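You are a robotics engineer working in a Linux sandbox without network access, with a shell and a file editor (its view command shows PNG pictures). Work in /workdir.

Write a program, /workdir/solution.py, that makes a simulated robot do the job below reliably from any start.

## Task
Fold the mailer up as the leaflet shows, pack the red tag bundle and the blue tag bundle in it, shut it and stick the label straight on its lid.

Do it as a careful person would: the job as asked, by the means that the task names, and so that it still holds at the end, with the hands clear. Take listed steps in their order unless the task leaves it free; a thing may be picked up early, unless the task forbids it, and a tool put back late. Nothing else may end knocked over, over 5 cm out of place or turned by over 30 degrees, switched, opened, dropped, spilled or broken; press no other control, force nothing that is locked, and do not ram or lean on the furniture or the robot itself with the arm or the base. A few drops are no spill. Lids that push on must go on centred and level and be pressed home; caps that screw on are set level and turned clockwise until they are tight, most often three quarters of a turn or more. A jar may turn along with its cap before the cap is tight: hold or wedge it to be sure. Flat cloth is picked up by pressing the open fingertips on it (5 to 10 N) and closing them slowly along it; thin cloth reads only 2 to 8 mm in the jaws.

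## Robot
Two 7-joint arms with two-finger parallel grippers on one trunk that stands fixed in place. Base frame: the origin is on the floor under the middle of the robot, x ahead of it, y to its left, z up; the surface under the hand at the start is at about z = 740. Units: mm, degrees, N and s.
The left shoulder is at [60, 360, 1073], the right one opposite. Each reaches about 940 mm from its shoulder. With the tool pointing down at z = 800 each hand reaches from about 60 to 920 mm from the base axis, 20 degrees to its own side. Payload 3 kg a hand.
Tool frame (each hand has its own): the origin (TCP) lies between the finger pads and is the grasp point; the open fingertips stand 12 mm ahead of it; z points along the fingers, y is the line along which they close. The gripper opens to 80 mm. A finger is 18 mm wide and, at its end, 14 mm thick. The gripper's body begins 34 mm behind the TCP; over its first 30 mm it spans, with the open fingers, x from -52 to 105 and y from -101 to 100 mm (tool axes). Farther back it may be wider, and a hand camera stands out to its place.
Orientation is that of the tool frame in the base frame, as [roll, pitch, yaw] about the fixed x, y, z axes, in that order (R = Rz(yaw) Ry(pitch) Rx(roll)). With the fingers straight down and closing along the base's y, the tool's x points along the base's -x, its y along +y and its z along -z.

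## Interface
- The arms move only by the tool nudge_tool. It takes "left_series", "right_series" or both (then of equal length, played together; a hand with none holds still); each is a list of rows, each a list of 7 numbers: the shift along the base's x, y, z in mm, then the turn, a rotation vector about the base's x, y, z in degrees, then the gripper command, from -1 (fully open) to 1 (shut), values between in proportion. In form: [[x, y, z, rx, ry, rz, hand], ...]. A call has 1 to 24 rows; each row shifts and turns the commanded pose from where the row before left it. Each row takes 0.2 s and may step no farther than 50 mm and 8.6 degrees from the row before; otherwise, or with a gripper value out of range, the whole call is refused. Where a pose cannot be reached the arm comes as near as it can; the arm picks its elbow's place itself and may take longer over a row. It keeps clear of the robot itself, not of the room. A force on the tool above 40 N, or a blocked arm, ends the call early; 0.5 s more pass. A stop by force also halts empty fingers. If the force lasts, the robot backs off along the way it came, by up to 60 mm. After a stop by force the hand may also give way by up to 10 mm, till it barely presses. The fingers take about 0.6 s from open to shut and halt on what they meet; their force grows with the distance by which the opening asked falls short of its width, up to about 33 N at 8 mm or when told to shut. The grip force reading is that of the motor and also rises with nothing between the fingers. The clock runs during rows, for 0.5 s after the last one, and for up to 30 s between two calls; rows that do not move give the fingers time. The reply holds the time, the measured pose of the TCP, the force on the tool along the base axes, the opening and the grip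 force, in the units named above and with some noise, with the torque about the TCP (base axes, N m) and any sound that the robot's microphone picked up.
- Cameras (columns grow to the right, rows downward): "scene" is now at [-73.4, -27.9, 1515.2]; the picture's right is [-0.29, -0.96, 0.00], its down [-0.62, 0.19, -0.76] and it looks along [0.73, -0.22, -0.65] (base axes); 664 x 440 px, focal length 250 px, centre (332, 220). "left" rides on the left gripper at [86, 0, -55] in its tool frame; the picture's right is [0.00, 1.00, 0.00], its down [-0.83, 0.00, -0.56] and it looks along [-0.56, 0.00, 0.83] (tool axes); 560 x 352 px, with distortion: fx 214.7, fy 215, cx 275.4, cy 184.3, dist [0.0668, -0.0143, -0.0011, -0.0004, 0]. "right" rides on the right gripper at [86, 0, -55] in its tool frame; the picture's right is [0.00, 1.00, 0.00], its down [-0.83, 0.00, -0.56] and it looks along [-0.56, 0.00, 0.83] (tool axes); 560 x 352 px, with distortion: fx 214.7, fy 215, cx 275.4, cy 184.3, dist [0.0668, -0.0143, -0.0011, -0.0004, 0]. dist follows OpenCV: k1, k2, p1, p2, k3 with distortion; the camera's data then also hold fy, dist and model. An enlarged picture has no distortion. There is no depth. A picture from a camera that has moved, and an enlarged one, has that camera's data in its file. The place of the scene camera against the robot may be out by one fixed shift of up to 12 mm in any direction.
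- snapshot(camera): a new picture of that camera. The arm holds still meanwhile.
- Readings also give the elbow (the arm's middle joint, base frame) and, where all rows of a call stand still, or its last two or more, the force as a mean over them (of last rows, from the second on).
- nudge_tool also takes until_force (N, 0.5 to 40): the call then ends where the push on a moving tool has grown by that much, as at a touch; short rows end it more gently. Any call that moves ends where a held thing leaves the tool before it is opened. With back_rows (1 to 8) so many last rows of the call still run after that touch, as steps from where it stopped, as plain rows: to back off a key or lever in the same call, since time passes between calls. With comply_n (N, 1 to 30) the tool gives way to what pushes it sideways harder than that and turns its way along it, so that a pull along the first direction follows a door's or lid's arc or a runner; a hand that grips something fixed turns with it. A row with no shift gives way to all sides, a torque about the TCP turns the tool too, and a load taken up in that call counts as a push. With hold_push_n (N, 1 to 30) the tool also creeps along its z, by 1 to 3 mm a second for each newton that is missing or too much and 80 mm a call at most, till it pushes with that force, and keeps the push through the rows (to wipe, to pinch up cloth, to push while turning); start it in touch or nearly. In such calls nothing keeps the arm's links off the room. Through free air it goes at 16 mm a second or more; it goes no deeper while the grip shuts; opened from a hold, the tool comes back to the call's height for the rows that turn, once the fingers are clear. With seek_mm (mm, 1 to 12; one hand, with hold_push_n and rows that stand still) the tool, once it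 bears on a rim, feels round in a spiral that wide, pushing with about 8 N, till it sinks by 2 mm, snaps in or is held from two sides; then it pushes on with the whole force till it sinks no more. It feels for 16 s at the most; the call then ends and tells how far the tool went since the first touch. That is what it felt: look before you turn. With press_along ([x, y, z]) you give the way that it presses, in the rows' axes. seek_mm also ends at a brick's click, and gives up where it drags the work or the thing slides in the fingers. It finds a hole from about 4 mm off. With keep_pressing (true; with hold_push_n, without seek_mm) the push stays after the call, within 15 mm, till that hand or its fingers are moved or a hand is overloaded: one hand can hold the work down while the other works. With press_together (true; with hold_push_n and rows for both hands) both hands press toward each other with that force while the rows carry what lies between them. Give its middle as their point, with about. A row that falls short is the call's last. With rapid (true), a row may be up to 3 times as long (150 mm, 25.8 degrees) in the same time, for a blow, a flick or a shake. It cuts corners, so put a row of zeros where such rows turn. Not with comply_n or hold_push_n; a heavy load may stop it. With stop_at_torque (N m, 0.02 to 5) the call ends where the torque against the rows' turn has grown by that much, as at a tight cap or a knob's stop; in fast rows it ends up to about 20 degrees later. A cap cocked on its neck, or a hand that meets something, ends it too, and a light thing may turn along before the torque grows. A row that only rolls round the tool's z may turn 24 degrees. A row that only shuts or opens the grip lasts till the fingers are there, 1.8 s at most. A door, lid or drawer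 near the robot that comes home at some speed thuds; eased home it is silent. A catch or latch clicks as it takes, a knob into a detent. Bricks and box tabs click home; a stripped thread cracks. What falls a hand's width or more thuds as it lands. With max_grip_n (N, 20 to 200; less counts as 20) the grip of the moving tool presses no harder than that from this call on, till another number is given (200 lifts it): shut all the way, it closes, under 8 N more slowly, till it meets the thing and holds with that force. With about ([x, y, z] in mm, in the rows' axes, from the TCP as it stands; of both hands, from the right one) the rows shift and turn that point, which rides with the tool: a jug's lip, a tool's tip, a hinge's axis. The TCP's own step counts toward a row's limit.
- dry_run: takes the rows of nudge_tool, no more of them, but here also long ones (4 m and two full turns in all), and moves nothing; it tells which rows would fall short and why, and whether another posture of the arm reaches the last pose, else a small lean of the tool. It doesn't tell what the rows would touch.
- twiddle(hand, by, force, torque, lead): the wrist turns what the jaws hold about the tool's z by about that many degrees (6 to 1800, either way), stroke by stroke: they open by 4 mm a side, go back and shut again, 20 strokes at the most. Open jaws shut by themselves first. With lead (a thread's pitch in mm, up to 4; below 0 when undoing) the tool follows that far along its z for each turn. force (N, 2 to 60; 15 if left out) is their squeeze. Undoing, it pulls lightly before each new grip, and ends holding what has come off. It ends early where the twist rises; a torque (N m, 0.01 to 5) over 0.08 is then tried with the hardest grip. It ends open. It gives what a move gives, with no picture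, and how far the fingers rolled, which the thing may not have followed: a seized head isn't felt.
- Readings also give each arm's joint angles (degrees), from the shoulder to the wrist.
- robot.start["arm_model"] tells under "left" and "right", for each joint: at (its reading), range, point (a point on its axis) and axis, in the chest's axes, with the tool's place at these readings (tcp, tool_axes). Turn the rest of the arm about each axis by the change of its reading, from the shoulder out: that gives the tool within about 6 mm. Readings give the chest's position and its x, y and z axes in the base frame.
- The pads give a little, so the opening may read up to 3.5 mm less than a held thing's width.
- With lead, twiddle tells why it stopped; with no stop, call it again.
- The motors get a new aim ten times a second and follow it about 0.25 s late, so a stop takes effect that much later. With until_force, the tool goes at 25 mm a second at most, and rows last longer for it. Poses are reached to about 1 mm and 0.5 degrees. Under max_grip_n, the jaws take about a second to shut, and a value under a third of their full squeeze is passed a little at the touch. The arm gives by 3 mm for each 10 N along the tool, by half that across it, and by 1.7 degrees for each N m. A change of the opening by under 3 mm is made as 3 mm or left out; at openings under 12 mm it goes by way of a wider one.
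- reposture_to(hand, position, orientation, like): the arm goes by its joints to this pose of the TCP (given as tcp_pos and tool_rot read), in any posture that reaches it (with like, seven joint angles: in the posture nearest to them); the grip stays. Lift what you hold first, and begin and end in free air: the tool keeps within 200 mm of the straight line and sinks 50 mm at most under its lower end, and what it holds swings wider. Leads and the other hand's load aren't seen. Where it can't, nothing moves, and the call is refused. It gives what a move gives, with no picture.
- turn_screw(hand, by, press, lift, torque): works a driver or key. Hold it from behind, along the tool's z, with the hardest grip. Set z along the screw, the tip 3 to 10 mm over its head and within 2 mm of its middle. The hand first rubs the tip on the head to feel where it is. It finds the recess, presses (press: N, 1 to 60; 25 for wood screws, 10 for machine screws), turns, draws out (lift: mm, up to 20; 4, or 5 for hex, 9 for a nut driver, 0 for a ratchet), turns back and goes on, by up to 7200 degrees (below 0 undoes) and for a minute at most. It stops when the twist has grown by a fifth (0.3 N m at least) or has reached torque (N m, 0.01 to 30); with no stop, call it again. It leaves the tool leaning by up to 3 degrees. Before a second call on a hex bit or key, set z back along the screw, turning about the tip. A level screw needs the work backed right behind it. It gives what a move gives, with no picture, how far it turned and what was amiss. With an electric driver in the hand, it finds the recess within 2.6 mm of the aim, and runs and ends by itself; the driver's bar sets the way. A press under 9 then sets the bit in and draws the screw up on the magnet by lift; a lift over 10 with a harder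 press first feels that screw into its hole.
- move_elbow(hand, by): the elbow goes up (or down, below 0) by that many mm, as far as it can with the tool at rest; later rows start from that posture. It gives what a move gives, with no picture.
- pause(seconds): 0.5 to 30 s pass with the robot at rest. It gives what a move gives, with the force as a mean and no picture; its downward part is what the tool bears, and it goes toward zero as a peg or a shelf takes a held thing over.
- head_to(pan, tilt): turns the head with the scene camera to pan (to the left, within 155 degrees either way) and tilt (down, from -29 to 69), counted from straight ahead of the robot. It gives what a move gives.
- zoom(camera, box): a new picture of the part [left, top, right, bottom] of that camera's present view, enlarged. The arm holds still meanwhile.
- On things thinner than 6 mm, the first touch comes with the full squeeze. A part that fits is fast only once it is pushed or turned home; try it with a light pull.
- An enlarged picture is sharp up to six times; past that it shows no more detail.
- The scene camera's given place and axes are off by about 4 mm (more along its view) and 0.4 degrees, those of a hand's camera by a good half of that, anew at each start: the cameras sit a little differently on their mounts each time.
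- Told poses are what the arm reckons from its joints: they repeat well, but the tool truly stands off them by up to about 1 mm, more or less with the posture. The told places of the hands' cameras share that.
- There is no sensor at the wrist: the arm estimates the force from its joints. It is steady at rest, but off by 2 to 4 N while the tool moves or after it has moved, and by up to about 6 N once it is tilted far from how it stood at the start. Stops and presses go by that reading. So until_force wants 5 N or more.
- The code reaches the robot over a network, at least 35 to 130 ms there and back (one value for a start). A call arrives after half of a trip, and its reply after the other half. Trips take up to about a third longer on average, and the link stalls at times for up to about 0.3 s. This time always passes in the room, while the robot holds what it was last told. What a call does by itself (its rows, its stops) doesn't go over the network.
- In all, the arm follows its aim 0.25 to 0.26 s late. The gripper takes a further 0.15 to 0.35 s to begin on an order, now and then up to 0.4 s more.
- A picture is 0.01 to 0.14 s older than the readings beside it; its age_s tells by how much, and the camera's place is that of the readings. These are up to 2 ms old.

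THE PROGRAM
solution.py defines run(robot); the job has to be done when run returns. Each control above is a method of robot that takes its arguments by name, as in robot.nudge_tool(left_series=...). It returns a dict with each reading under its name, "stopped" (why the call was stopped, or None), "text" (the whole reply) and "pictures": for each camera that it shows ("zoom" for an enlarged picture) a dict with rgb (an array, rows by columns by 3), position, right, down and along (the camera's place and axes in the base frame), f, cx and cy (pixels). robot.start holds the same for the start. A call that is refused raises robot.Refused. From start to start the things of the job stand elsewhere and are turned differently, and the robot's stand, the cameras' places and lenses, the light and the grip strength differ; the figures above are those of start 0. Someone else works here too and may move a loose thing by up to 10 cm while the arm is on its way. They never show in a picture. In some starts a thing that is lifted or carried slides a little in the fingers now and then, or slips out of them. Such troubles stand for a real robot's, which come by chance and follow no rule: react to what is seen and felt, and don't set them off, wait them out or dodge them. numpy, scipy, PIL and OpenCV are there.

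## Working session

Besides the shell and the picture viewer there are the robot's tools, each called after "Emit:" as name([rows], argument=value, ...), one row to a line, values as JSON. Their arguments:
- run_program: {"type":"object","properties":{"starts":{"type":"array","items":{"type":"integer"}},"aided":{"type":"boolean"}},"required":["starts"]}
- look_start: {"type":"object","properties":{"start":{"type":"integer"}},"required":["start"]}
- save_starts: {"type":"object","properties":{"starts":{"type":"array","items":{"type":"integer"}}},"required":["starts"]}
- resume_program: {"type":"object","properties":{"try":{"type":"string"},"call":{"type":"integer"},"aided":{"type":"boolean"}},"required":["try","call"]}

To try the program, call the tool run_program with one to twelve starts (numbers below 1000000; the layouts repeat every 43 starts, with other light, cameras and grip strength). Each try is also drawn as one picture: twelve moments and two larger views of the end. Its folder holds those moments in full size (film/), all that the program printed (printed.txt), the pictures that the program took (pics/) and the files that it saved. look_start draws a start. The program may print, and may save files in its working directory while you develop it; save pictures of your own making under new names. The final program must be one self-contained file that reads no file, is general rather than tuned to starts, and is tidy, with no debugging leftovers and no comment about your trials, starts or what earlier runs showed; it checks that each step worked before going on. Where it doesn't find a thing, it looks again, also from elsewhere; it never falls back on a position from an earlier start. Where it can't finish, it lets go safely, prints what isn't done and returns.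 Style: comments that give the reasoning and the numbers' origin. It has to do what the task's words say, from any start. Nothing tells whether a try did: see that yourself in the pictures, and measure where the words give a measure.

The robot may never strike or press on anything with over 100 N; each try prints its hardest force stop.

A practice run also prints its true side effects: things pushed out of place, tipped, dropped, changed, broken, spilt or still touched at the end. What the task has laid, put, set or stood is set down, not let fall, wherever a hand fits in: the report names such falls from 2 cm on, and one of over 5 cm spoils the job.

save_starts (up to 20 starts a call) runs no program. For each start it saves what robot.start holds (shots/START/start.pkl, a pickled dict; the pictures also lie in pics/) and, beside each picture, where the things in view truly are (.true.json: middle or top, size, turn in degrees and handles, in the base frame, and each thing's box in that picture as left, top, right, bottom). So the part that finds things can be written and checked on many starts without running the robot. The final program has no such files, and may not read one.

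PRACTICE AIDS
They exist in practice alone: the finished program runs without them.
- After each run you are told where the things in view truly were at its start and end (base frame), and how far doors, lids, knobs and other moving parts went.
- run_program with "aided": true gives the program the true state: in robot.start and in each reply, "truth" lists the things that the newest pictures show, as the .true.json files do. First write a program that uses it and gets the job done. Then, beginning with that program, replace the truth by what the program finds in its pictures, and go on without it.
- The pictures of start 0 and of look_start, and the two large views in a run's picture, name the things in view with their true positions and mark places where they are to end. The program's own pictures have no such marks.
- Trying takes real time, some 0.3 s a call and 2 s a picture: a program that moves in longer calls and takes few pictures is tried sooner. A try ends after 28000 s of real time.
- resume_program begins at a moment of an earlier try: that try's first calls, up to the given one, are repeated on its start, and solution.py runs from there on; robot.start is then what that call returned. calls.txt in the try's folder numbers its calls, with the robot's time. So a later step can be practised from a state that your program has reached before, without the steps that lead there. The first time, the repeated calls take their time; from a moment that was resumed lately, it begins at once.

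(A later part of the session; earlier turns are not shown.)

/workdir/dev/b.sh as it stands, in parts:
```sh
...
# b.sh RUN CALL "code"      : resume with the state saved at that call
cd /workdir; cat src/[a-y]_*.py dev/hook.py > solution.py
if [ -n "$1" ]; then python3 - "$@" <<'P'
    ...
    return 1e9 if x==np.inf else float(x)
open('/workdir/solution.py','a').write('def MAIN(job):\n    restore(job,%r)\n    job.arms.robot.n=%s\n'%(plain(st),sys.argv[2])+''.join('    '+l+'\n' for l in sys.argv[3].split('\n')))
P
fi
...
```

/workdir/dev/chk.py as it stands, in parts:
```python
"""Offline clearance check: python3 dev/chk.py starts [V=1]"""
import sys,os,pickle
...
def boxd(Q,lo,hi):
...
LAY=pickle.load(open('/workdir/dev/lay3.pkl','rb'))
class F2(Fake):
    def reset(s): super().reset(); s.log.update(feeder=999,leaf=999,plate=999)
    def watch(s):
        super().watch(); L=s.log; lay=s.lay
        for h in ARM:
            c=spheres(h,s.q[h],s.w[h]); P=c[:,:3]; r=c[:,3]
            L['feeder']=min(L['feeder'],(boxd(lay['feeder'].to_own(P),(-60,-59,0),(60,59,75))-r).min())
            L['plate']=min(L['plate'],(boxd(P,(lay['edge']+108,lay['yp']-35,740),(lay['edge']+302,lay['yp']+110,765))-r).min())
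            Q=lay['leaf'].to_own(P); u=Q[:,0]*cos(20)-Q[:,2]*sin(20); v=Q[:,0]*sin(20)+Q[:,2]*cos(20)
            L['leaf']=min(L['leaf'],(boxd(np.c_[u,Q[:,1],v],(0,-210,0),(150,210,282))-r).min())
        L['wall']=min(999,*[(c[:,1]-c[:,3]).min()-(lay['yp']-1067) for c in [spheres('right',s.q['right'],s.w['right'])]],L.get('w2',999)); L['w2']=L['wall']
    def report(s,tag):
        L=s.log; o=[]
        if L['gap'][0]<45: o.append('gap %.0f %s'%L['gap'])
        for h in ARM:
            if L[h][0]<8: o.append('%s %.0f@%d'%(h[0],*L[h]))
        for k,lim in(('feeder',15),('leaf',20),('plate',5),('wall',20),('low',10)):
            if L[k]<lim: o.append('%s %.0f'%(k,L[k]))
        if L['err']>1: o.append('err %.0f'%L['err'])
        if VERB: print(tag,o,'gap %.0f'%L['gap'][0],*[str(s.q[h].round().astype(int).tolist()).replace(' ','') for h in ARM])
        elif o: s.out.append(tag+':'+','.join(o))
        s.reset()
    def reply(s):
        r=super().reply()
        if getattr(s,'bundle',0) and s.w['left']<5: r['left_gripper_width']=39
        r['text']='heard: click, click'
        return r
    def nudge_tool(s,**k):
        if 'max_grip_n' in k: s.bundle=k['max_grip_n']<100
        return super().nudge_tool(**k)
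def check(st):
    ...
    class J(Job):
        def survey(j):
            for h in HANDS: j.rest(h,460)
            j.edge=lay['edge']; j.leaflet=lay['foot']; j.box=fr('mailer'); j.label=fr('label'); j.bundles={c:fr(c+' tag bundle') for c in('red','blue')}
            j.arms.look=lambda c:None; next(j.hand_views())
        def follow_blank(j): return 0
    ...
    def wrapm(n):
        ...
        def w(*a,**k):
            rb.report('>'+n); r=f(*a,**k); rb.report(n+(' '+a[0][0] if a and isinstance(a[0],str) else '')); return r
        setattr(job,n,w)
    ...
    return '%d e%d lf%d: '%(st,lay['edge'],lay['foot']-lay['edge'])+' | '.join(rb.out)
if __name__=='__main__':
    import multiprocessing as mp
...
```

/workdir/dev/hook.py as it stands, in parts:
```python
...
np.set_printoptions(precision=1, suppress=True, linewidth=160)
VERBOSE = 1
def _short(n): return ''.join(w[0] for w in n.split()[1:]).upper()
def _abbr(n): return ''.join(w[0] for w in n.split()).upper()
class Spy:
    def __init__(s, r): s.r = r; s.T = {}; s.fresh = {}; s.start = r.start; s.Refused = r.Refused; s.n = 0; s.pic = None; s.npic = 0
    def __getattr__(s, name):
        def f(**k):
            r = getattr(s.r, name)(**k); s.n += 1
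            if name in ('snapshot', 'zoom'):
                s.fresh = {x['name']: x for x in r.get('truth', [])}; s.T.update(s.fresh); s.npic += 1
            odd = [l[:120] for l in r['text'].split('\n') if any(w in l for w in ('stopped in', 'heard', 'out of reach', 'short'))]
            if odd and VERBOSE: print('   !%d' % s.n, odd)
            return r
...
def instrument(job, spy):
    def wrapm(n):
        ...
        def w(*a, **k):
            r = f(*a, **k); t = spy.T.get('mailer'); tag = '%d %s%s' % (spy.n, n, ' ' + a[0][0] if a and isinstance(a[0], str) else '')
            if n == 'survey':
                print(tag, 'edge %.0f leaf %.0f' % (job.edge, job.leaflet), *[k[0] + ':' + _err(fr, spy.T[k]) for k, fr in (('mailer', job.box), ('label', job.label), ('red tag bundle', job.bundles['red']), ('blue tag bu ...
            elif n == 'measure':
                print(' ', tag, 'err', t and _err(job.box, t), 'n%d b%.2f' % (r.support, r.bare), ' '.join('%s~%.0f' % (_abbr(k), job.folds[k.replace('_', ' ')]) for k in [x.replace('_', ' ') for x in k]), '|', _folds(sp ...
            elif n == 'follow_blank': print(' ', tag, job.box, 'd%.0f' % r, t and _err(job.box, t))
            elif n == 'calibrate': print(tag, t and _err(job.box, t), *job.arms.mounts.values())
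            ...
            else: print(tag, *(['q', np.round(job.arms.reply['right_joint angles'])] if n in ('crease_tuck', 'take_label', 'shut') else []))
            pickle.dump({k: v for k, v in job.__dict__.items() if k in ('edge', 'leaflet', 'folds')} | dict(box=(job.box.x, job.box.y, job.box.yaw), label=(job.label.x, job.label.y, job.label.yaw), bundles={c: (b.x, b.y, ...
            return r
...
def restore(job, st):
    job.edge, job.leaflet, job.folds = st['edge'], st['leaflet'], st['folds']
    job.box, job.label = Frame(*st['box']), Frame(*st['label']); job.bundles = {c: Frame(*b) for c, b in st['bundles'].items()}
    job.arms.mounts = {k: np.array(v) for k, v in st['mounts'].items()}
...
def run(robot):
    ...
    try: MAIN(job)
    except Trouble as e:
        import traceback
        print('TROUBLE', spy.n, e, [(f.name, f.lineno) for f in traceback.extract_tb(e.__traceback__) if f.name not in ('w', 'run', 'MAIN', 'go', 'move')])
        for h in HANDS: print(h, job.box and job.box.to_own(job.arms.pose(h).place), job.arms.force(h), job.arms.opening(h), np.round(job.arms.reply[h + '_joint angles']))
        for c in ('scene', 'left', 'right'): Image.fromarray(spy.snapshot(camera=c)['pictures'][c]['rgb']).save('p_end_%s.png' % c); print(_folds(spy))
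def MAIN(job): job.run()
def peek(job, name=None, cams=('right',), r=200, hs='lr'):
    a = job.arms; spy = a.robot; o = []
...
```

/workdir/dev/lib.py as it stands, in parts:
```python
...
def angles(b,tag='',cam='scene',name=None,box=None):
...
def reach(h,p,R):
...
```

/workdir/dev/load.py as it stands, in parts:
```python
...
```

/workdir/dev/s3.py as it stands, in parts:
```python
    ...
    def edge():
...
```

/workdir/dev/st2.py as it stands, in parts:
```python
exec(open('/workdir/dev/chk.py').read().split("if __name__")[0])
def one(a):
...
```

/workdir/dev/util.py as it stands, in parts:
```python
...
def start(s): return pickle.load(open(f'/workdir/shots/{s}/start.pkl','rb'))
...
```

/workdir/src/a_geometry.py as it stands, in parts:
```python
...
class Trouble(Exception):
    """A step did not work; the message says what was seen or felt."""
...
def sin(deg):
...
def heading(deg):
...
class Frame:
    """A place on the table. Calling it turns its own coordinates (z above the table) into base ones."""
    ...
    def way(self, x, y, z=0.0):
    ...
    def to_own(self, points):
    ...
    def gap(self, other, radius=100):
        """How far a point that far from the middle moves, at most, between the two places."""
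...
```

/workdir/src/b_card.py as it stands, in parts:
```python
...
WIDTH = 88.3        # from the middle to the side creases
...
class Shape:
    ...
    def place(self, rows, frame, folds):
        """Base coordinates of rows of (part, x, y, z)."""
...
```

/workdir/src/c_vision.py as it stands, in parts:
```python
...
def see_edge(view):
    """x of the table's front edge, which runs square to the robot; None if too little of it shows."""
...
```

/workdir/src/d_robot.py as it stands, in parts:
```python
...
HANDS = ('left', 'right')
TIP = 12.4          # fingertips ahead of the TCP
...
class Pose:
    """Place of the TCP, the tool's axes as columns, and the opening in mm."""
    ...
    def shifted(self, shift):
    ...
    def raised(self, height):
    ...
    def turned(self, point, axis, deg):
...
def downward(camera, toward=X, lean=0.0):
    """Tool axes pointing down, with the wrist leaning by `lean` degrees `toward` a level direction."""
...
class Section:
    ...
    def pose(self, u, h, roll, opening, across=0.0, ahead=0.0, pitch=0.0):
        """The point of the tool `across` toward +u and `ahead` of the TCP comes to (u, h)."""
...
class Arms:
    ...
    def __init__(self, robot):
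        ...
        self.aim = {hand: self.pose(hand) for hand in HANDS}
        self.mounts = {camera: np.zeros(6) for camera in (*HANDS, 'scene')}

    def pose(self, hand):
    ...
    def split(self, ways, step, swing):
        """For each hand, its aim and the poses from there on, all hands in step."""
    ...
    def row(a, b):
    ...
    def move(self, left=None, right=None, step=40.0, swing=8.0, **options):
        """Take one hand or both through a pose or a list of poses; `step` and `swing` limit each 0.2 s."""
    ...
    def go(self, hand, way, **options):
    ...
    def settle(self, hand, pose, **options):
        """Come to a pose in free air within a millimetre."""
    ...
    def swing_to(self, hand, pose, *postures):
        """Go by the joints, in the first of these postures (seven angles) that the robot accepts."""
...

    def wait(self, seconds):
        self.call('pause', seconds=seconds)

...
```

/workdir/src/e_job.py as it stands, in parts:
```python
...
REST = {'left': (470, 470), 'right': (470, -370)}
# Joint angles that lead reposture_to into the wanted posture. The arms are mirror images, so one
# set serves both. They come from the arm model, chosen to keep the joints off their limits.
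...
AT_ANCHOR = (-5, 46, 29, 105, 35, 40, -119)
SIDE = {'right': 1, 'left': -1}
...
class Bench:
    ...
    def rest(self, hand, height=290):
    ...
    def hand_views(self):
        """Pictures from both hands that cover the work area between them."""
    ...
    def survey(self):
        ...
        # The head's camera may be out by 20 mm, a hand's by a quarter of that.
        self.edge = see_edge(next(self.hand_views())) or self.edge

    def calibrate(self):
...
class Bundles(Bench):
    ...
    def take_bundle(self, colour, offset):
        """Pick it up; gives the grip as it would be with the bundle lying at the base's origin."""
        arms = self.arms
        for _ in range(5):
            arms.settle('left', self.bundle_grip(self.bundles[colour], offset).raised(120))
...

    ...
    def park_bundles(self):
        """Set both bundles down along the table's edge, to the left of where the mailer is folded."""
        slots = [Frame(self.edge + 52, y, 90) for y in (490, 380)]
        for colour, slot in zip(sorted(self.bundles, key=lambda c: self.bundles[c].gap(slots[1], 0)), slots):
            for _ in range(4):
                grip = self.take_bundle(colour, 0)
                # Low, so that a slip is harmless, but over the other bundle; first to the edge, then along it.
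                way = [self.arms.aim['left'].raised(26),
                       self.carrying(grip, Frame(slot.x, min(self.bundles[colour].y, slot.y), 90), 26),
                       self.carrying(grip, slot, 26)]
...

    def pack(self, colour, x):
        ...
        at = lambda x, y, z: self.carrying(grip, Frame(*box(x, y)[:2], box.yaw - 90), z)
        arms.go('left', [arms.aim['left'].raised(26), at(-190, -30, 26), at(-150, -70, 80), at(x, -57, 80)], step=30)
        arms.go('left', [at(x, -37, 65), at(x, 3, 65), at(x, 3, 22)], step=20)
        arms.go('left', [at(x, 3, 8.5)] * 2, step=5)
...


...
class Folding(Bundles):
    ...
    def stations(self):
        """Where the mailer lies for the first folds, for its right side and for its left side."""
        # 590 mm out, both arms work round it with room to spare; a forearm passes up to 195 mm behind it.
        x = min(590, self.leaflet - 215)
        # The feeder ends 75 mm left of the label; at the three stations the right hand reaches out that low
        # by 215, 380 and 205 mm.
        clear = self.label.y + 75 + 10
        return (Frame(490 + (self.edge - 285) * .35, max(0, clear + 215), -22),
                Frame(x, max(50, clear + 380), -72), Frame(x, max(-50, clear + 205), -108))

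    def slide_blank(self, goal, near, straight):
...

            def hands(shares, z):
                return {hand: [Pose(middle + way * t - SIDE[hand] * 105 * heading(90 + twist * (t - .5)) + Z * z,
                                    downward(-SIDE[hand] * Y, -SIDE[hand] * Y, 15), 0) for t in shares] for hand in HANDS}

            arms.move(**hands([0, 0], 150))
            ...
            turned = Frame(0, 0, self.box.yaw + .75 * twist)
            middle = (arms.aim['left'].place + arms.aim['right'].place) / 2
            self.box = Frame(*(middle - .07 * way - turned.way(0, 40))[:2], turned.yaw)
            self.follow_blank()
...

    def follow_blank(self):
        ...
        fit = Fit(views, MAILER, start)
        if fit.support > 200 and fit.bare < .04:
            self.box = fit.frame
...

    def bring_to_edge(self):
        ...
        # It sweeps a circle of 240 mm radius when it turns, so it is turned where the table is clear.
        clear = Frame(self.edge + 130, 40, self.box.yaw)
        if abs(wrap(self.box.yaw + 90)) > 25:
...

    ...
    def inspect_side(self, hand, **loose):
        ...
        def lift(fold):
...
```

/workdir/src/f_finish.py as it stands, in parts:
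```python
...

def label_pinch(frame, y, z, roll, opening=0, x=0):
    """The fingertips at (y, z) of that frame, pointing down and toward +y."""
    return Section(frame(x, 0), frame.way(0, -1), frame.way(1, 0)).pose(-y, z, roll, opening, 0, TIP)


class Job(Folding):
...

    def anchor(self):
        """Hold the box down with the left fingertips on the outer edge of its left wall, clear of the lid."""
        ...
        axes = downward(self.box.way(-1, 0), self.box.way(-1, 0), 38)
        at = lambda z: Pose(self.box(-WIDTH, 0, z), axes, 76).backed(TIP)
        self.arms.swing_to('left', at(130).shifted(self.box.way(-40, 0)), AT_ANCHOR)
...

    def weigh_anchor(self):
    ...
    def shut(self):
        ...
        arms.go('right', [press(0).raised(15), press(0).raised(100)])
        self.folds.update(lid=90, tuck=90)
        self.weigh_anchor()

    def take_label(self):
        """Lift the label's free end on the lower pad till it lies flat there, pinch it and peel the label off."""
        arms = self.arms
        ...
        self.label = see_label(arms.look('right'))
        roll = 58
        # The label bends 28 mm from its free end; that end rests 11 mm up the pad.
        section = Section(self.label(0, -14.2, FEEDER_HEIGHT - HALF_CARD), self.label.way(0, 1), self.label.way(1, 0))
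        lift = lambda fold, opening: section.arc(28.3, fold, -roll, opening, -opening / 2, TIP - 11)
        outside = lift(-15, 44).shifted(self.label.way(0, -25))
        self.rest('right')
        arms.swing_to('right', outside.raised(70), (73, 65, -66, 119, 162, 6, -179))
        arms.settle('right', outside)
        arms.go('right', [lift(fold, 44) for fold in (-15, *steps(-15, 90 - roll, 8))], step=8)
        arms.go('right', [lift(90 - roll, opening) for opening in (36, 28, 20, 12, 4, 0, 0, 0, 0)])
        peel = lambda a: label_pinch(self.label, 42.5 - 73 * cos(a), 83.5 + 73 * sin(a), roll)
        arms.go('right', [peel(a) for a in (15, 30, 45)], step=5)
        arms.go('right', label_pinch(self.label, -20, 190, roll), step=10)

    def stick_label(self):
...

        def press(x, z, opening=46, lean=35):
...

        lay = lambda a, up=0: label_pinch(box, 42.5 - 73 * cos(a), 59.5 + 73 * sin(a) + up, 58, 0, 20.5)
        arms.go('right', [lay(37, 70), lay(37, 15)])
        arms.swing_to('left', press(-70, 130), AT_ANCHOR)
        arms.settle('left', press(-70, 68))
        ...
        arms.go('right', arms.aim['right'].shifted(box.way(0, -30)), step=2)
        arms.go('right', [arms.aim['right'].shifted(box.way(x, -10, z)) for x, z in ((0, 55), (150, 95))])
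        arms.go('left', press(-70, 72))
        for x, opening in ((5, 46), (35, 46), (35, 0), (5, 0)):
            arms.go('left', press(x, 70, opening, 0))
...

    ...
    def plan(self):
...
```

```bash
cd /workdir; python3 - <<'P'
def edit(f,*pairs):
    s=open(f).read()
    for a,b in pairs:
        assert s.count(a)==1,(s.count(a),a); s=s.replace(a,b)
    open(f,'w').write(s)
edit('src/e_job.py',
('by 215, 380 and 205 mm.','by 215, 335 and 205 mm.'),
('Frame(x, max(50, clear + 380), -72)','Frame(x, max(50, clear + 335), -62)'),
('''        """Set both bundles down along the table's edge, to the left of where the mailer is folded."""
        slots = [Frame(self.edge + 52, y, 90) for y in (490, 380)]
        for colour, slot in zip(sorted(self.bundles, key=lambda c: self.bundles[c].gap(slots[1], 0)), slots):
''','''        """Set both bundles down to the left of where the mailer is folded."""
        # Another job's parts lie there, from 108 to 302 mm behind the table's edge. The strip before them
        # serves unless it is too near the shoulder for the elbow; then the strip behind them is within reach.
        if self.edge > 360:
            slots = [Frame(self.edge + 52, y, 90) for y in (490, 380)]
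        else:
            slots = [Frame(self.edge + 365, y, 180) for y in (415, 335)]
        for colour, slot in zip(sorted(self.bundles, key=lambda c: self.bundles[c].gap(slots[0], 0)), slots):
'''),
('''first to the edge, then along it.''','''first to the strip, then along it.'''),
('''Frame(slot.x, min(self.bundles[colour].y, slot.y), 90), 26)''','''Frame(slot.x, min(self.bundles[colour].y, slot.y), slot.yaw), 26)'''),
('''        arms.go('left', [arms.aim['left'].raised(26), at(-190, -30, 26), at(-150, -70, 80), at(x, -57, 80)], step=30)
''','''        lifted = arms.aim['left'].raised(26)
        arms.go('left', [lifted, lifted.shifted(Y * min(0, 270 - lifted.place[1])),
                         at(-190, -30, 26), at(-150, -70, 80), at(x, -57, 80)], step=30)
'''),
('''            def hands(shares, z):
                return {hand: [Pose(middle + way * t - SIDE[hand] * 105 * heading(90 + twist * (t - .5)) + Z * z,
                                    downward(-SIDE[hand] * Y, -SIDE[hand] * Y, 15), 0) for t in shares] for hand in HANDS}
''','''            # Where the right hand would meet the feeder, it pulls alone, at the middle.
            alone = np.linalg.norm(middle - 105 * heading(90 - twist / 2) - 55 * Y - self.label(0, 40)) < 205
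            twist, aside = (0, {'left': 105 * Y + 10 * Z, 'right': 105 * Y}) if alone else (twist, dict.fromkeys(HANDS, 0))

            def hands(shares, z):
                return {hand: [Pose(middle + way * t - SIDE[hand] * 105 * heading(90 + twist * (t - .5)) + aside[hand] + Z * z,
                                    downward(-SIDE[hand] * Y, -SIDE[hand] * Y, 15), 0) for t in shares] for hand in HANDS}
'''),
('''            middle = (arms.aim['left'].place + arms.aim['right'].place) / 2
''','''            middle = (arms.aim['left'].place + arms.aim['right'].place) / 2 - aside['right']
'''),
('fit.support > 200 and fit.bare < .04','fit.support > 200 and fit.bare < .08'),
('''clear = Frame(self.edge + 130, 40, self.box.yaw)''','''clear = Frame(min(max(self.edge + 130, 470), self.leaflet - 255), 40, self.box.yaw)'''),
('''        self.edge = see_edge(next(self.hand_views())) or self.edge
''','''        rough = self.edge
        self.edge = next((x for x in map(see_edge, self.hand_views()) if x and abs(x - rough) < 45), None)
        if self.edge is None:
            raise Trouble("the hands' cameras do not find the table's edge where the head's does")
'''))
edit('src/d_robot.py',
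('''    def wait(self, seconds):''','''    def roomy_posture(self, hand, pose):
        """Joint angles for the pose that keep all joints off their ends and the elbow in, and their cost."""
        model = self.model[hand]
        low, high = np.array(model['range']).T

        def misses(angles):
            tool = Pose(model['tcp'], np.transpose(model['tool_axes']), 0)
            for point, axis, angle in reversed(list(zip(model['point'], model['axis'], angles - model['at']))):
                tool = tool.turned(np.array(point), axis, angle)
            elbow = Pose(model['point'][3], np.eye(3), 0)
            for k in (2, 1, 0):
                elbow = elbow.turned(np.array(model['point'][k]), model['axis'][k], angles[k] - model['at'][k])
            # A wall may stand 570 mm to the side, and the elbow takes up 115 mm.
            return np.r_[self.row(tool.shifted(self.reply['chest position']), pose)[:6],
                         15 / (np.minimum(angles - low, high - angles) + 3), max(abs(elbow.place[1]) - 420, 0) / 15]

        fits = [optimize.least_squares(misses, (-q3, 15, q3, 140, q5, 45, 85), bounds=(low, high), max_nfev=40)
                for q3 in (-40, 30) for q5 in (-140, 0, 130)]
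        best = min(fits, key=lambda fit: fit.cost)
        return best.x, best.cost

    def wait(self, seconds):'''),
("""        self.mounts = {camera""","""        self.model = robot.start.get('arm_model')
        self.mounts = {camera"""))
edit('src/f_finish.py',
('.pose(-y, z, roll, opening, 0, TIP)','.pose(-y, z, roll, opening, 0, TIP, pitch=LABEL_PITCH)'),
('def label_pinch','LABEL_PITCH = -20   # the wrist leans to the left, away from the wall and from the last joint\'s end\n\n\ndef label_pinch'),
('roll = 58\n','roll = 40\n'),
('-opening / 2, TIP - 11)','-opening / 2, TIP - 11, pitch=LABEL_PITCH)'),
("outside = lift(-15, 44)","outside = lift(-15, 52)"),
("""        arms.swing_to('right', outside.raised(70), (73, 65, -66, 119, 162, 6, -179))
""","""        posture, cost = arms.roomy_posture('right', outside.raised(30))
        arms.swing_to('right', outside.raised(90), posture)
"""),
("lift(fold, 44) for","lift(fold, 52) for"),
("(36, 28, 20,","(44, 36, 28, 20,"),
("""        arms.go('right', [lay(37, 70), lay(37, 15)])
""","""        arms.swing_to('right', lay(37, 90), (0, 20, 45, 130, -95, 62, 42))
        arms.go('right', lay(37, 15))
"""),
("59.5 + 73 * sin(a) + up","60.5 + 73 * sin(a) + up"))
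edit('dev/chk.py',("            j.arms.look=lambda c:None; next(j.hand_views())","            j.arms.look=lambda c:None; next(j.hand_views()); rb.job=j"),
("        L['wall']=min(999,","""            if getattr(s,'job',0) and s.parked:
                for b in s.job.bundles.values(): L['bundle']=min(L['bundle'],(boxd(b.to_own(P),(-46,-20,0),(46,20,17))-r).min())
        L['wall']=min(999,"""),
("plate=999)","plate=999,bundle=999)"),
("('low',10)):","('low',10),('bundle',10)):"),
("class F2(Fake):\n","class F2(Fake):\n    parked=0\n"),
("rb.report('>'+n); r=f(*a,**k);","rb.report('>'+n); rb.parked=n not in('survey','park_bundles','pack','shut','take_label','stick_label'); r=f(*a,**k);"),
("        r['text']=","        r['chest position']=[0,0,1073]; r['text']="),
("if L['gap'][0]<45","if L['gap'][0]<36"),
("if L[h][0]<8:","if L[h][0]<8 and L[h][1]<8:"))
edit('dev/hook.py',("if k in ('edge', 'leaflet', 'folds')} | dict(","if k in ('edge', 'leaflet', 'folds')} | dict(model=job.arms.model, "),
("    job.box, job.label =","    job.arms.model = st.get('model') or job.arms.model\n    job.box, job.label ="))
P
python3 - <<'P'
import sys; sys.path.insert(0,'/workdir/dev')
from util import start
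print(start(9)['arm_model']['right']); print([k for k in start(9) if 'chest' in k])
P
time OMP_NUM_THREADS=1 python3 dev/chk.py 0,5,6,8,9,14,15,17,22,23,24,26,27,34,35,39,40,41,42,1,10,28 > /tmp/chk.txt; python3 dev/sumchk.py
```

```text
{'at': [4.96, 7.57, 0.69, 118.9, -0.13, 53.47, 5.79], 'range': [[-164.0, 164.0], [-99.0, 99.0], [-164.0, 164.0], [6.0, 174.0], [-164.0, 164.0], [-33.0, 179.0], [-209.0, 119.0]], 'point': [[60.0, -360.0, 0.0], [60.0, -360.0, 0.0], [101.5, -356.4, 313.2], [182.9, -348.3, 302.4], [539.0, -312.9, 140.5], [539.0, -312.9, 140.5], [626.6, -304.1, 33.6]], 'axis': [[0.0, 0.0, 1.0], [-0.0865, 0.9963, 0.0], [0.1313, 0.0114, 0.9913], [-0.0984, 0.9951, 0.0016], [0.8002, 0.0801, -0.5944], [-0.0998, 0.995, -0.0003], [0.0011, -0.0002, -1.0]], 'slides': [False, False, False, False, False, False, False], 'tcp': [626.7, -304.1, -66.4], 'tool_axes': [[-1.0, 0.0011, -0.0011], [0.0011, 1.0, -0.0002], [0.0011, -0.0002, -1.0]]}
['chest position', 'chest axes']
bring_to_edge feeder 41=15
bring_to_edge plate 1=-3
calibrate l@4 8=7
crease_front plate 17=4 39=4 1=4
crease_tuck feeder 0=14 8=5
ears l gap flange/hand n22 0=30 5=30 6=30 8=30 .. 28=30
ears r gap hand/flange n22 0=30 5=30 6=30 8=30 .. 28=30
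pack b plate 0=3 9=3 17=3 24=3 26=3 35=3 10=3
pack r plate 5=3 14=3 23=3 24=3 35=3 1=3
park_bundles l@4 8=5
park_bundles leaf 27=14
raise_side l bundle 34=4
stick_label gap finger/cam 6=13 8=13 15=13 22=13 27=13 39=13 40=13
stick_label gap wrist/hand n15 34=4 5=7 0=12 9=12 .. 28=13
stick_label r@5 14=0
stick_label r@7 35=6
stick_label wall 24=18
take_label err 14=9
take_label feeder n22 0=13 5=13 6=13 8=13 .. 28=13
take_label r@5 6=6 14=0 23=6
take_label r@7 35=6 39=2
take_label wall 0=16 23=12 24=9 35=12
take_lid plate 17=4 39=4 1=4
wing l leaf 8=5 15=11 27=16 40=3 41=7 42=6 28=11
real	1m53.998s
user	3m43.244s
sys	0m0.292s
```

```bash
cd /workdir; cat > dev/dbg.py <<'P'
"""python3 dev/dbg.py START step : per-call clearances"""
exec(open('/workdir/dev/chk.py').read().split("if __name__")[0])
import inspect
for nm in('nudge_tool','reposture_to'):
    def nt(s,old=getattr(F2,nm),nm=nm,**k):
        fr=[f for f in inspect.stack() if f.function in sys.argv[2].split(',')]
        if fr: s.reset(); s.log['w2']=999
        r=old(s,**k)
        if fr: L=s.log; print(fr[0].lineno,nm[0],'gap %.0f %s'%L['gap'],'L%.0f@%d R%.0f@%d'%(*L['left'],*L['right']),'e%.0f wall%.0f leaf%.0f'%(L['err'],L['wall'],L['leaf']),*[str(s.q[h].round().astype(int).tolist()).replace(' ','') for h in ARM])
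        return r
    setattr(F2,nm,nt)
check(int(sys.argv[1]))
P
OMP_NUM_THREADS=1 python3 dev/dbg.py 14 take_label,stick_label;  OMP_NUM_THREADS=1 python3 dev/dbg.py 6 stick_label | head -9
```

```text
89 r gap 54 cam/cam L52@8 R27@4 e0 wall190 leaf193 [-4,31,29,108,33,47,-110] [-7,-21,6,147,3,54,-3]
90 n gap 357 cam/hand L52@8 R23@4 e0 wall35 leaf193 [-4,31,29,108,33,47,-110] [-4,-9,-19,150,-5,38,-109]
97 r gap 344 cam/hand L52@8 R24@4 e0 wall35 leaf193 [-4,31,29,108,33,47,-110] [-7,-21,6,147,3,54,-3]
99 r gap 344 cam/hand L52@8 R0@5 e9 wall74 leaf193 [-4,31,29,108,33,47,-110] [-75,-14,55,154,-164,8,72]
100 n gap 482 elbow/elbow L52@8 R4@5 e0 wall72 leaf193 [-4,31,29,108,33,47,-110] [-88,15,60,157,-154,32,41]
101 n gap 486 finger/flange L52@8 R11@5 e0 wall67 leaf193 [-4,31,29,108,33,47,-110] [-87,12,61,152,-147,26,37]
102 n gap 488 finger/flange L52@8 R13@5 e0 wall69 leaf193 [-4,31,29,108,33,47,-110] [-88,13,61,155,-151,30,40]
104 n gap 493 finger/flange L52@8 R12@5 e0 wall69 leaf193 [-4,31,29,108,33,47,-110] [-90,0,67,151,-150,17,47]
105 n gap 446 elbow/elbow L52@8 R0@5 e0 wall69 leaf193 [-4,31,29,108,33,47,-110] [-76,-15,55,150,-164,3,70]
115 r gap 44 hand/flange L52@8 R0@5 e0 wall70 leaf193 [-4,31,29,108,33,47,-110] [6,26,44,120,-84,79,36]
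116 n gap 37 finger/cam L52@8 R55@4 e0 wall235 leaf193 [-4,31,29,108,33,47,-110] [9,36,40,118,-90,81,43]
117 r gap 13 finger/cam L47@8 R56@4 e0 wall235 leaf190 [1,34,28,107,30,42,-107] [9,36,40,118,-90,81,43]
118 n gap 16 hand/flange L42@8 R56@4 e0 wall235 leaf169 [2,41,27,106,30,37,-110] [9,36,40,118,-90,81,43]
119 n gap 20 hand/cam L41@8 R56@4 e0 wall235 leaf164 [2,43,27,106,30,36,-111] [9,36,40,118,-90,81,43]
120 n gap 19 hand/cam L41@8 R57@4 e0 wall235 leaf164 [2,43,27,106,30,36,-111] [12,42,38,117,-93,82,47]
123 n gap 19 hand/cam L41@8 R57@4 e0 wall235 leaf164 [2,43,27,106,30,36,-111] [11,41,38,117,-92,82,46]
124 n gap 19 hand/cam L41@8 R55@4 e0 wall235 leaf164 [2,43,27,106,30,36,-111] [13,40,39,119,-90,83,48]
125 n gap 31 hand/cam L41@8 R25@4 e0 wall235 leaf164 [2,43,27,106,30,36,-111] [-6,3,47,149,-82,62,45]
126 n gap 176 wrist/flange L42@8 R25@4 e0 wall235 leaf170 [2,41,27,106,30,37,-110] [-6,3,47,149,-82,62,45]
128 n gap 35 wrist/flange L40@8 R25@4 e0 wall235 leaf176 [37,40,1,98,-1,42,-69] [-6,3,47,149,-82,62,45]
129 n gap 35 wrist/flange L47@8 R25@4 e0 wall235 leaf197 [37,40,1,98,-1,42,-69] [-6,3,47,149,-82,62,45]
130 n gap 31 wrist/flange L45@8 R25@4 e0 wall235 leaf192 [37,40,1,98,-1,42,-69] [-6,3,47,149,-82,62,45]
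128 n gap 12 wrist/hand L48@8 R25@4 e0 wall235 leaf203 [39,42,1,95,-1,43,-67] [-6,3,47,149,-82,62,45]
129 n gap 12 wrist/hand L48@8 R25@4 e0 wall235 leaf203 [39,42,1,95,-1,43,-67] [-6,3,47,149,-82,62,45]
130 n gap 12 wrist/hand L47@8 R25@4 e0 wall235 leaf198 [39,42,1,95,-1,43,-67] [-6,3,47,149,-82,62,45]
128 n gap 12 wrist/hand L48@8 R25@4 e0 wall235 leaf203 [39,42,1,95,-1,43,-67] [-6,3,47,149,-82,62,45]
129 n gap 12 wrist/hand L48@8 R25@4 e0 wall235 leaf203 [39,42,1,95,-1,43,-67] [-6,3,47,149,-82,62,45]
130 n gap 12 wrist/hand L47@8 R25@4 e0 wall235 leaf198 [39,42,1,95,-1,43,-67] [-6,3,47,149,-82,62,45]
128 n gap 35 wrist/flange L47@8 R25@4 e0 wall235 leaf197 [37,40,1,98,-1,42,-69] [-6,3,47,149,-82,62,45]
129 n gap 35 wrist/flange L47@8 R25@4 e0 wall235 leaf197 [37,40,1,98,-1,42,-69] [-6,3,47,149,-82,62,45]
130 n gap 31 wrist/flange L45@8 R25@4 e0 wall235 leaf192 [37,40,1,98,-1,42,-69] [-6,3,47,149,-82,62,45]
131 n gap 55 wrist/flange L49@8 R25@4 e0 wall235 leaf203 [32,27,1,103,0,51,-75] [-6,3,47,149,-82,62,45]
115 r gap 44 hand/flange L49@8 R11@4 e0 wall45 leaf149 [-6,26,32,116,37,44,-112] [6,23,46,125,-81,80,39]
116 n gap 37 finger/cam L49@8 R50@4 e0 wall235 leaf149 [-6,26,32,116,37,44,-112] [10,34,42,123,-88,82,46]
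117 r gap 13 finger/cam L43@8 R51@4 e0 wall235 leaf141 [-1,29,30,116,34,38,-109] [10,34,42,123,-88,82,46]
118 n gap 16 hand/flange L38@8 R51@4 e0 wall235 leaf121 [0,37,30,114,34,33,-113] [10,34,42,123,-88,82,46]
119 n gap 20 hand/cam L37@8 R51@4 e0 wall235 leaf116 [1,39,29,114,34,32,-113] [10,34,42,123,-88,82,46]
120 n gap 19 hand/cam L37@8 R52@4 e0 wall235 leaf116 [1,39,29,114,34,32,-113] [13,40,39,122,-90,83,51]
123 n gap 19 hand/cam L37@8 R52@4 e0 wall235 leaf116 [1,39,29,114,34,32,-113] [12,39,40,122,-90,83,50]
124 n gap 19 hand/cam L37@8 R50@4 e0 wall235 leaf116 [1,39,29,114,34,32,-113] [14,38,41,124,-88,85,52]
125 n gap 31 hand/cam L37@8 R20@4 e0 wall235 leaf116 [1,39,29,114,34,32,-113] [-5,-3,51,154,-77,60,46]
```

```bash
cd /workdir; cat > dev/ed.py <<'P'
def edit(f,*pairs):
    f='/workdir/'+f; s=open(f).read()
    for a,b in pairs:
        assert s.count(a)==1,(s.count(a),a); s=s.replace(a,b)
    open(f,'w').write(s)
def between(f,a,b,new):
    f='/workdir/'+f; s=open(f).read(); i=s.index(a); j=s.index(b,i) if b else len(s); open(f,'w').write(s[:i]+new+s[j:])
P
python3 - <<'P'
exec(open('/workdir/dev/ed.py').read())
edit('src/e_job.py',('self.leaflet - 215)','self.leaflet - 228)'),('passes up to 195 mm','passes up to 210 mm'),('(415, 335)','(420, 340)'),
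("downward(-SIDE[hand] * Y, -SIDE[hand] * Y, 15), 0)","downward(-SIDE[hand] * Y, -SIDE[hand] * Y, lean[hand]), 0)"),
("""        arms = self.arms
        for _ in range(12):""","""        # Leaning outward keeps the wrists apart; leaning more, the left camera would graze the parts beside it.
        arms, lean = self.arms, {'left': 10, 'right': 16}
        for _ in range(12):"""))
edit('src/f_finish.py',
("def anchor(self):","def anchor(self, y=0, opening=76):"),
("Pose(self.box(-WIDTH, 0, z), axes, 76)","Pose(self.box(-WIDTH, y, z), axes, opening)"),
("outside.raised(30))","outside.raised(35))"),("outside.raised(90), posture","outside.raised(55), posture"),
("self.label, -20, 190, roll","self.label, -25, 160, roll"),
("""        arms.go('right', lay(37, 15))
        arms.swing_to('left', press(-70, 130), AT_ANCHOR)
        arms.settle('left', press(-70, 68))
        arms.go('left', [press(-70, 54)] * 2, step=3)
""","""        self.anchor(16, 40)
        arms.go('right', lay(37, 15))
"""),
("lay(37, 90)","lay(37, 60).shifted(box.way(50, 0))"),
("""((0, 55), (150, 95))])
        arms.go('left', press(-70, 72))
""","""((0, 55), (120, 130))])
        self.rest('right')
        arms.go('left', arms.aim['left'].raised(22))
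"""),
("""        self.folds.update(lid=90, tuck=90)
        self.weigh_anchor()
""","""        self.folds.update(lid=90, tuck=90)
        self.weigh_anchor()
        self.rest('left')
        self.inspect_side('right', lid=20)
"""))
edit('src/d_robot.py',("15 / (np.minimum(angles - low, high - angles) + 3), max(","15 / (np.r_[np.minimum(angles - low, high - angles), abs(angles[5])] + 3),\n                         max("),
("            # A wall may stand","            # With the sixth joint near 0 the wrist has to spin for the least move.\n            # A wall may stand"))
P
time OMP_NUM_THREADS=1 python3 dev/chk.py all > /tmp/chk.txt; python3 dev/sumchk.py
```

```text
>wing r@4 30=8
bring_to_edge bundle 13=9
bring_to_edge err 30=15
bring_to_edge feeder 41=14
bring_to_edge l@4 8=7 30=0
bring_to_edge plate 1=-3
bring_to_edge r@6 30=0
calibrate l@3 8=2
calibrate l@4 30=0
calibrate r@6 30=0
change_sides l@4 30=1
crease_front plate 1=4 4=4 11=4 13=4 17=4 39=4
crease_tuck feeder 0=14 8=4
crease_tuck r@6 6=6 15=5 22=4 38=5
ears l err 30=526
ears l gap flange/hand n42 0=30 1=30 2=30 3=30 .. 42=30
ears l gap wrist/hand 30=-58
ears l l@5 30=0
ears r gap hand/flange n43 0=30 1=30 2=30 3=30 .. 42=30
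ears r wall 30=-9
pack b plate n19 0=3 2=3 3=3 4=3 .. 37=3
pack r plate n17 1=3 2=3 3=3 5=3 .. 35=3
park_bundles l@4 8=5 30=3
park_bundles leaf 27=14
raise_side l bundle 34=6
raise_side l gap hand/hand 30=-6
raise_side l l@6 30=0
roll_side r feeder 29=4
stick_label r@4 42=7
stick_label r@5 14=0 18=5 30=0 39=7
stick_label r@7 2=8 29=2
stick_label wall 23=19 24=16 35=19 36=15
take_label feeder n43 0=13 1=13 2=13 3=13 .. 42=13
take_label r@4 42=6
take_label r@5 2=8 6=6 14=0 18=1 23=6 30=0 39=4
take_label r@7 7=7 29=2
take_label wall 0=11 21=-2 23=12 24=9 25=18 30=13 31=9 35=12 36=9
take_lid plate 1=4 4=4 11=4 13=4 17=4 39=4
wing l leaf 8=17 38=18 40=15 41=17 42=18
real	3m18.131s
user	6m24.636s
sys	0m0.138s
```

```bash
cd /workdir; python3 - <<'P'
exec(open('/workdir/dev/ed.py').read())
edit('dev/hook.py',("VERBOSE = 1\n","""VERBOSE = 1
import builtins
QUIET = True
def print(*a, loud=False, **k):
    with open('log.txt', 'a') as f: builtins.print(*a, file=f, **k)
    if loud or not QUIET: builtins.print(*a, **k)
"""),
("if odd and VERBOSE: print('   !%d' % s.n, odd)","if odd and VERBOSE: print('   !%d' % s.n, odd, loud='click, click' not in odd[0])"),
("('w', 'run', 'MAIN', 'go', 'move')])","('w', 'run', 'MAIN', 'go', 'move')], loud=True)"),
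("np.round(job.arms.reply[h + '_joint angles']))","np.round(job.arms.reply[h + '_joint angles']), loud=True)"),
("def MAIN(job): job.run()","def MAIN(job):\n    for _, f, *a in job.plan(): f(*a)"))
edit('dev/b.sh',("'def MAIN(job):\\n","'QUIET=False\\ndef MAIN(job):\\n"))
P
dev/b.sh
```

```text
(no output)
```

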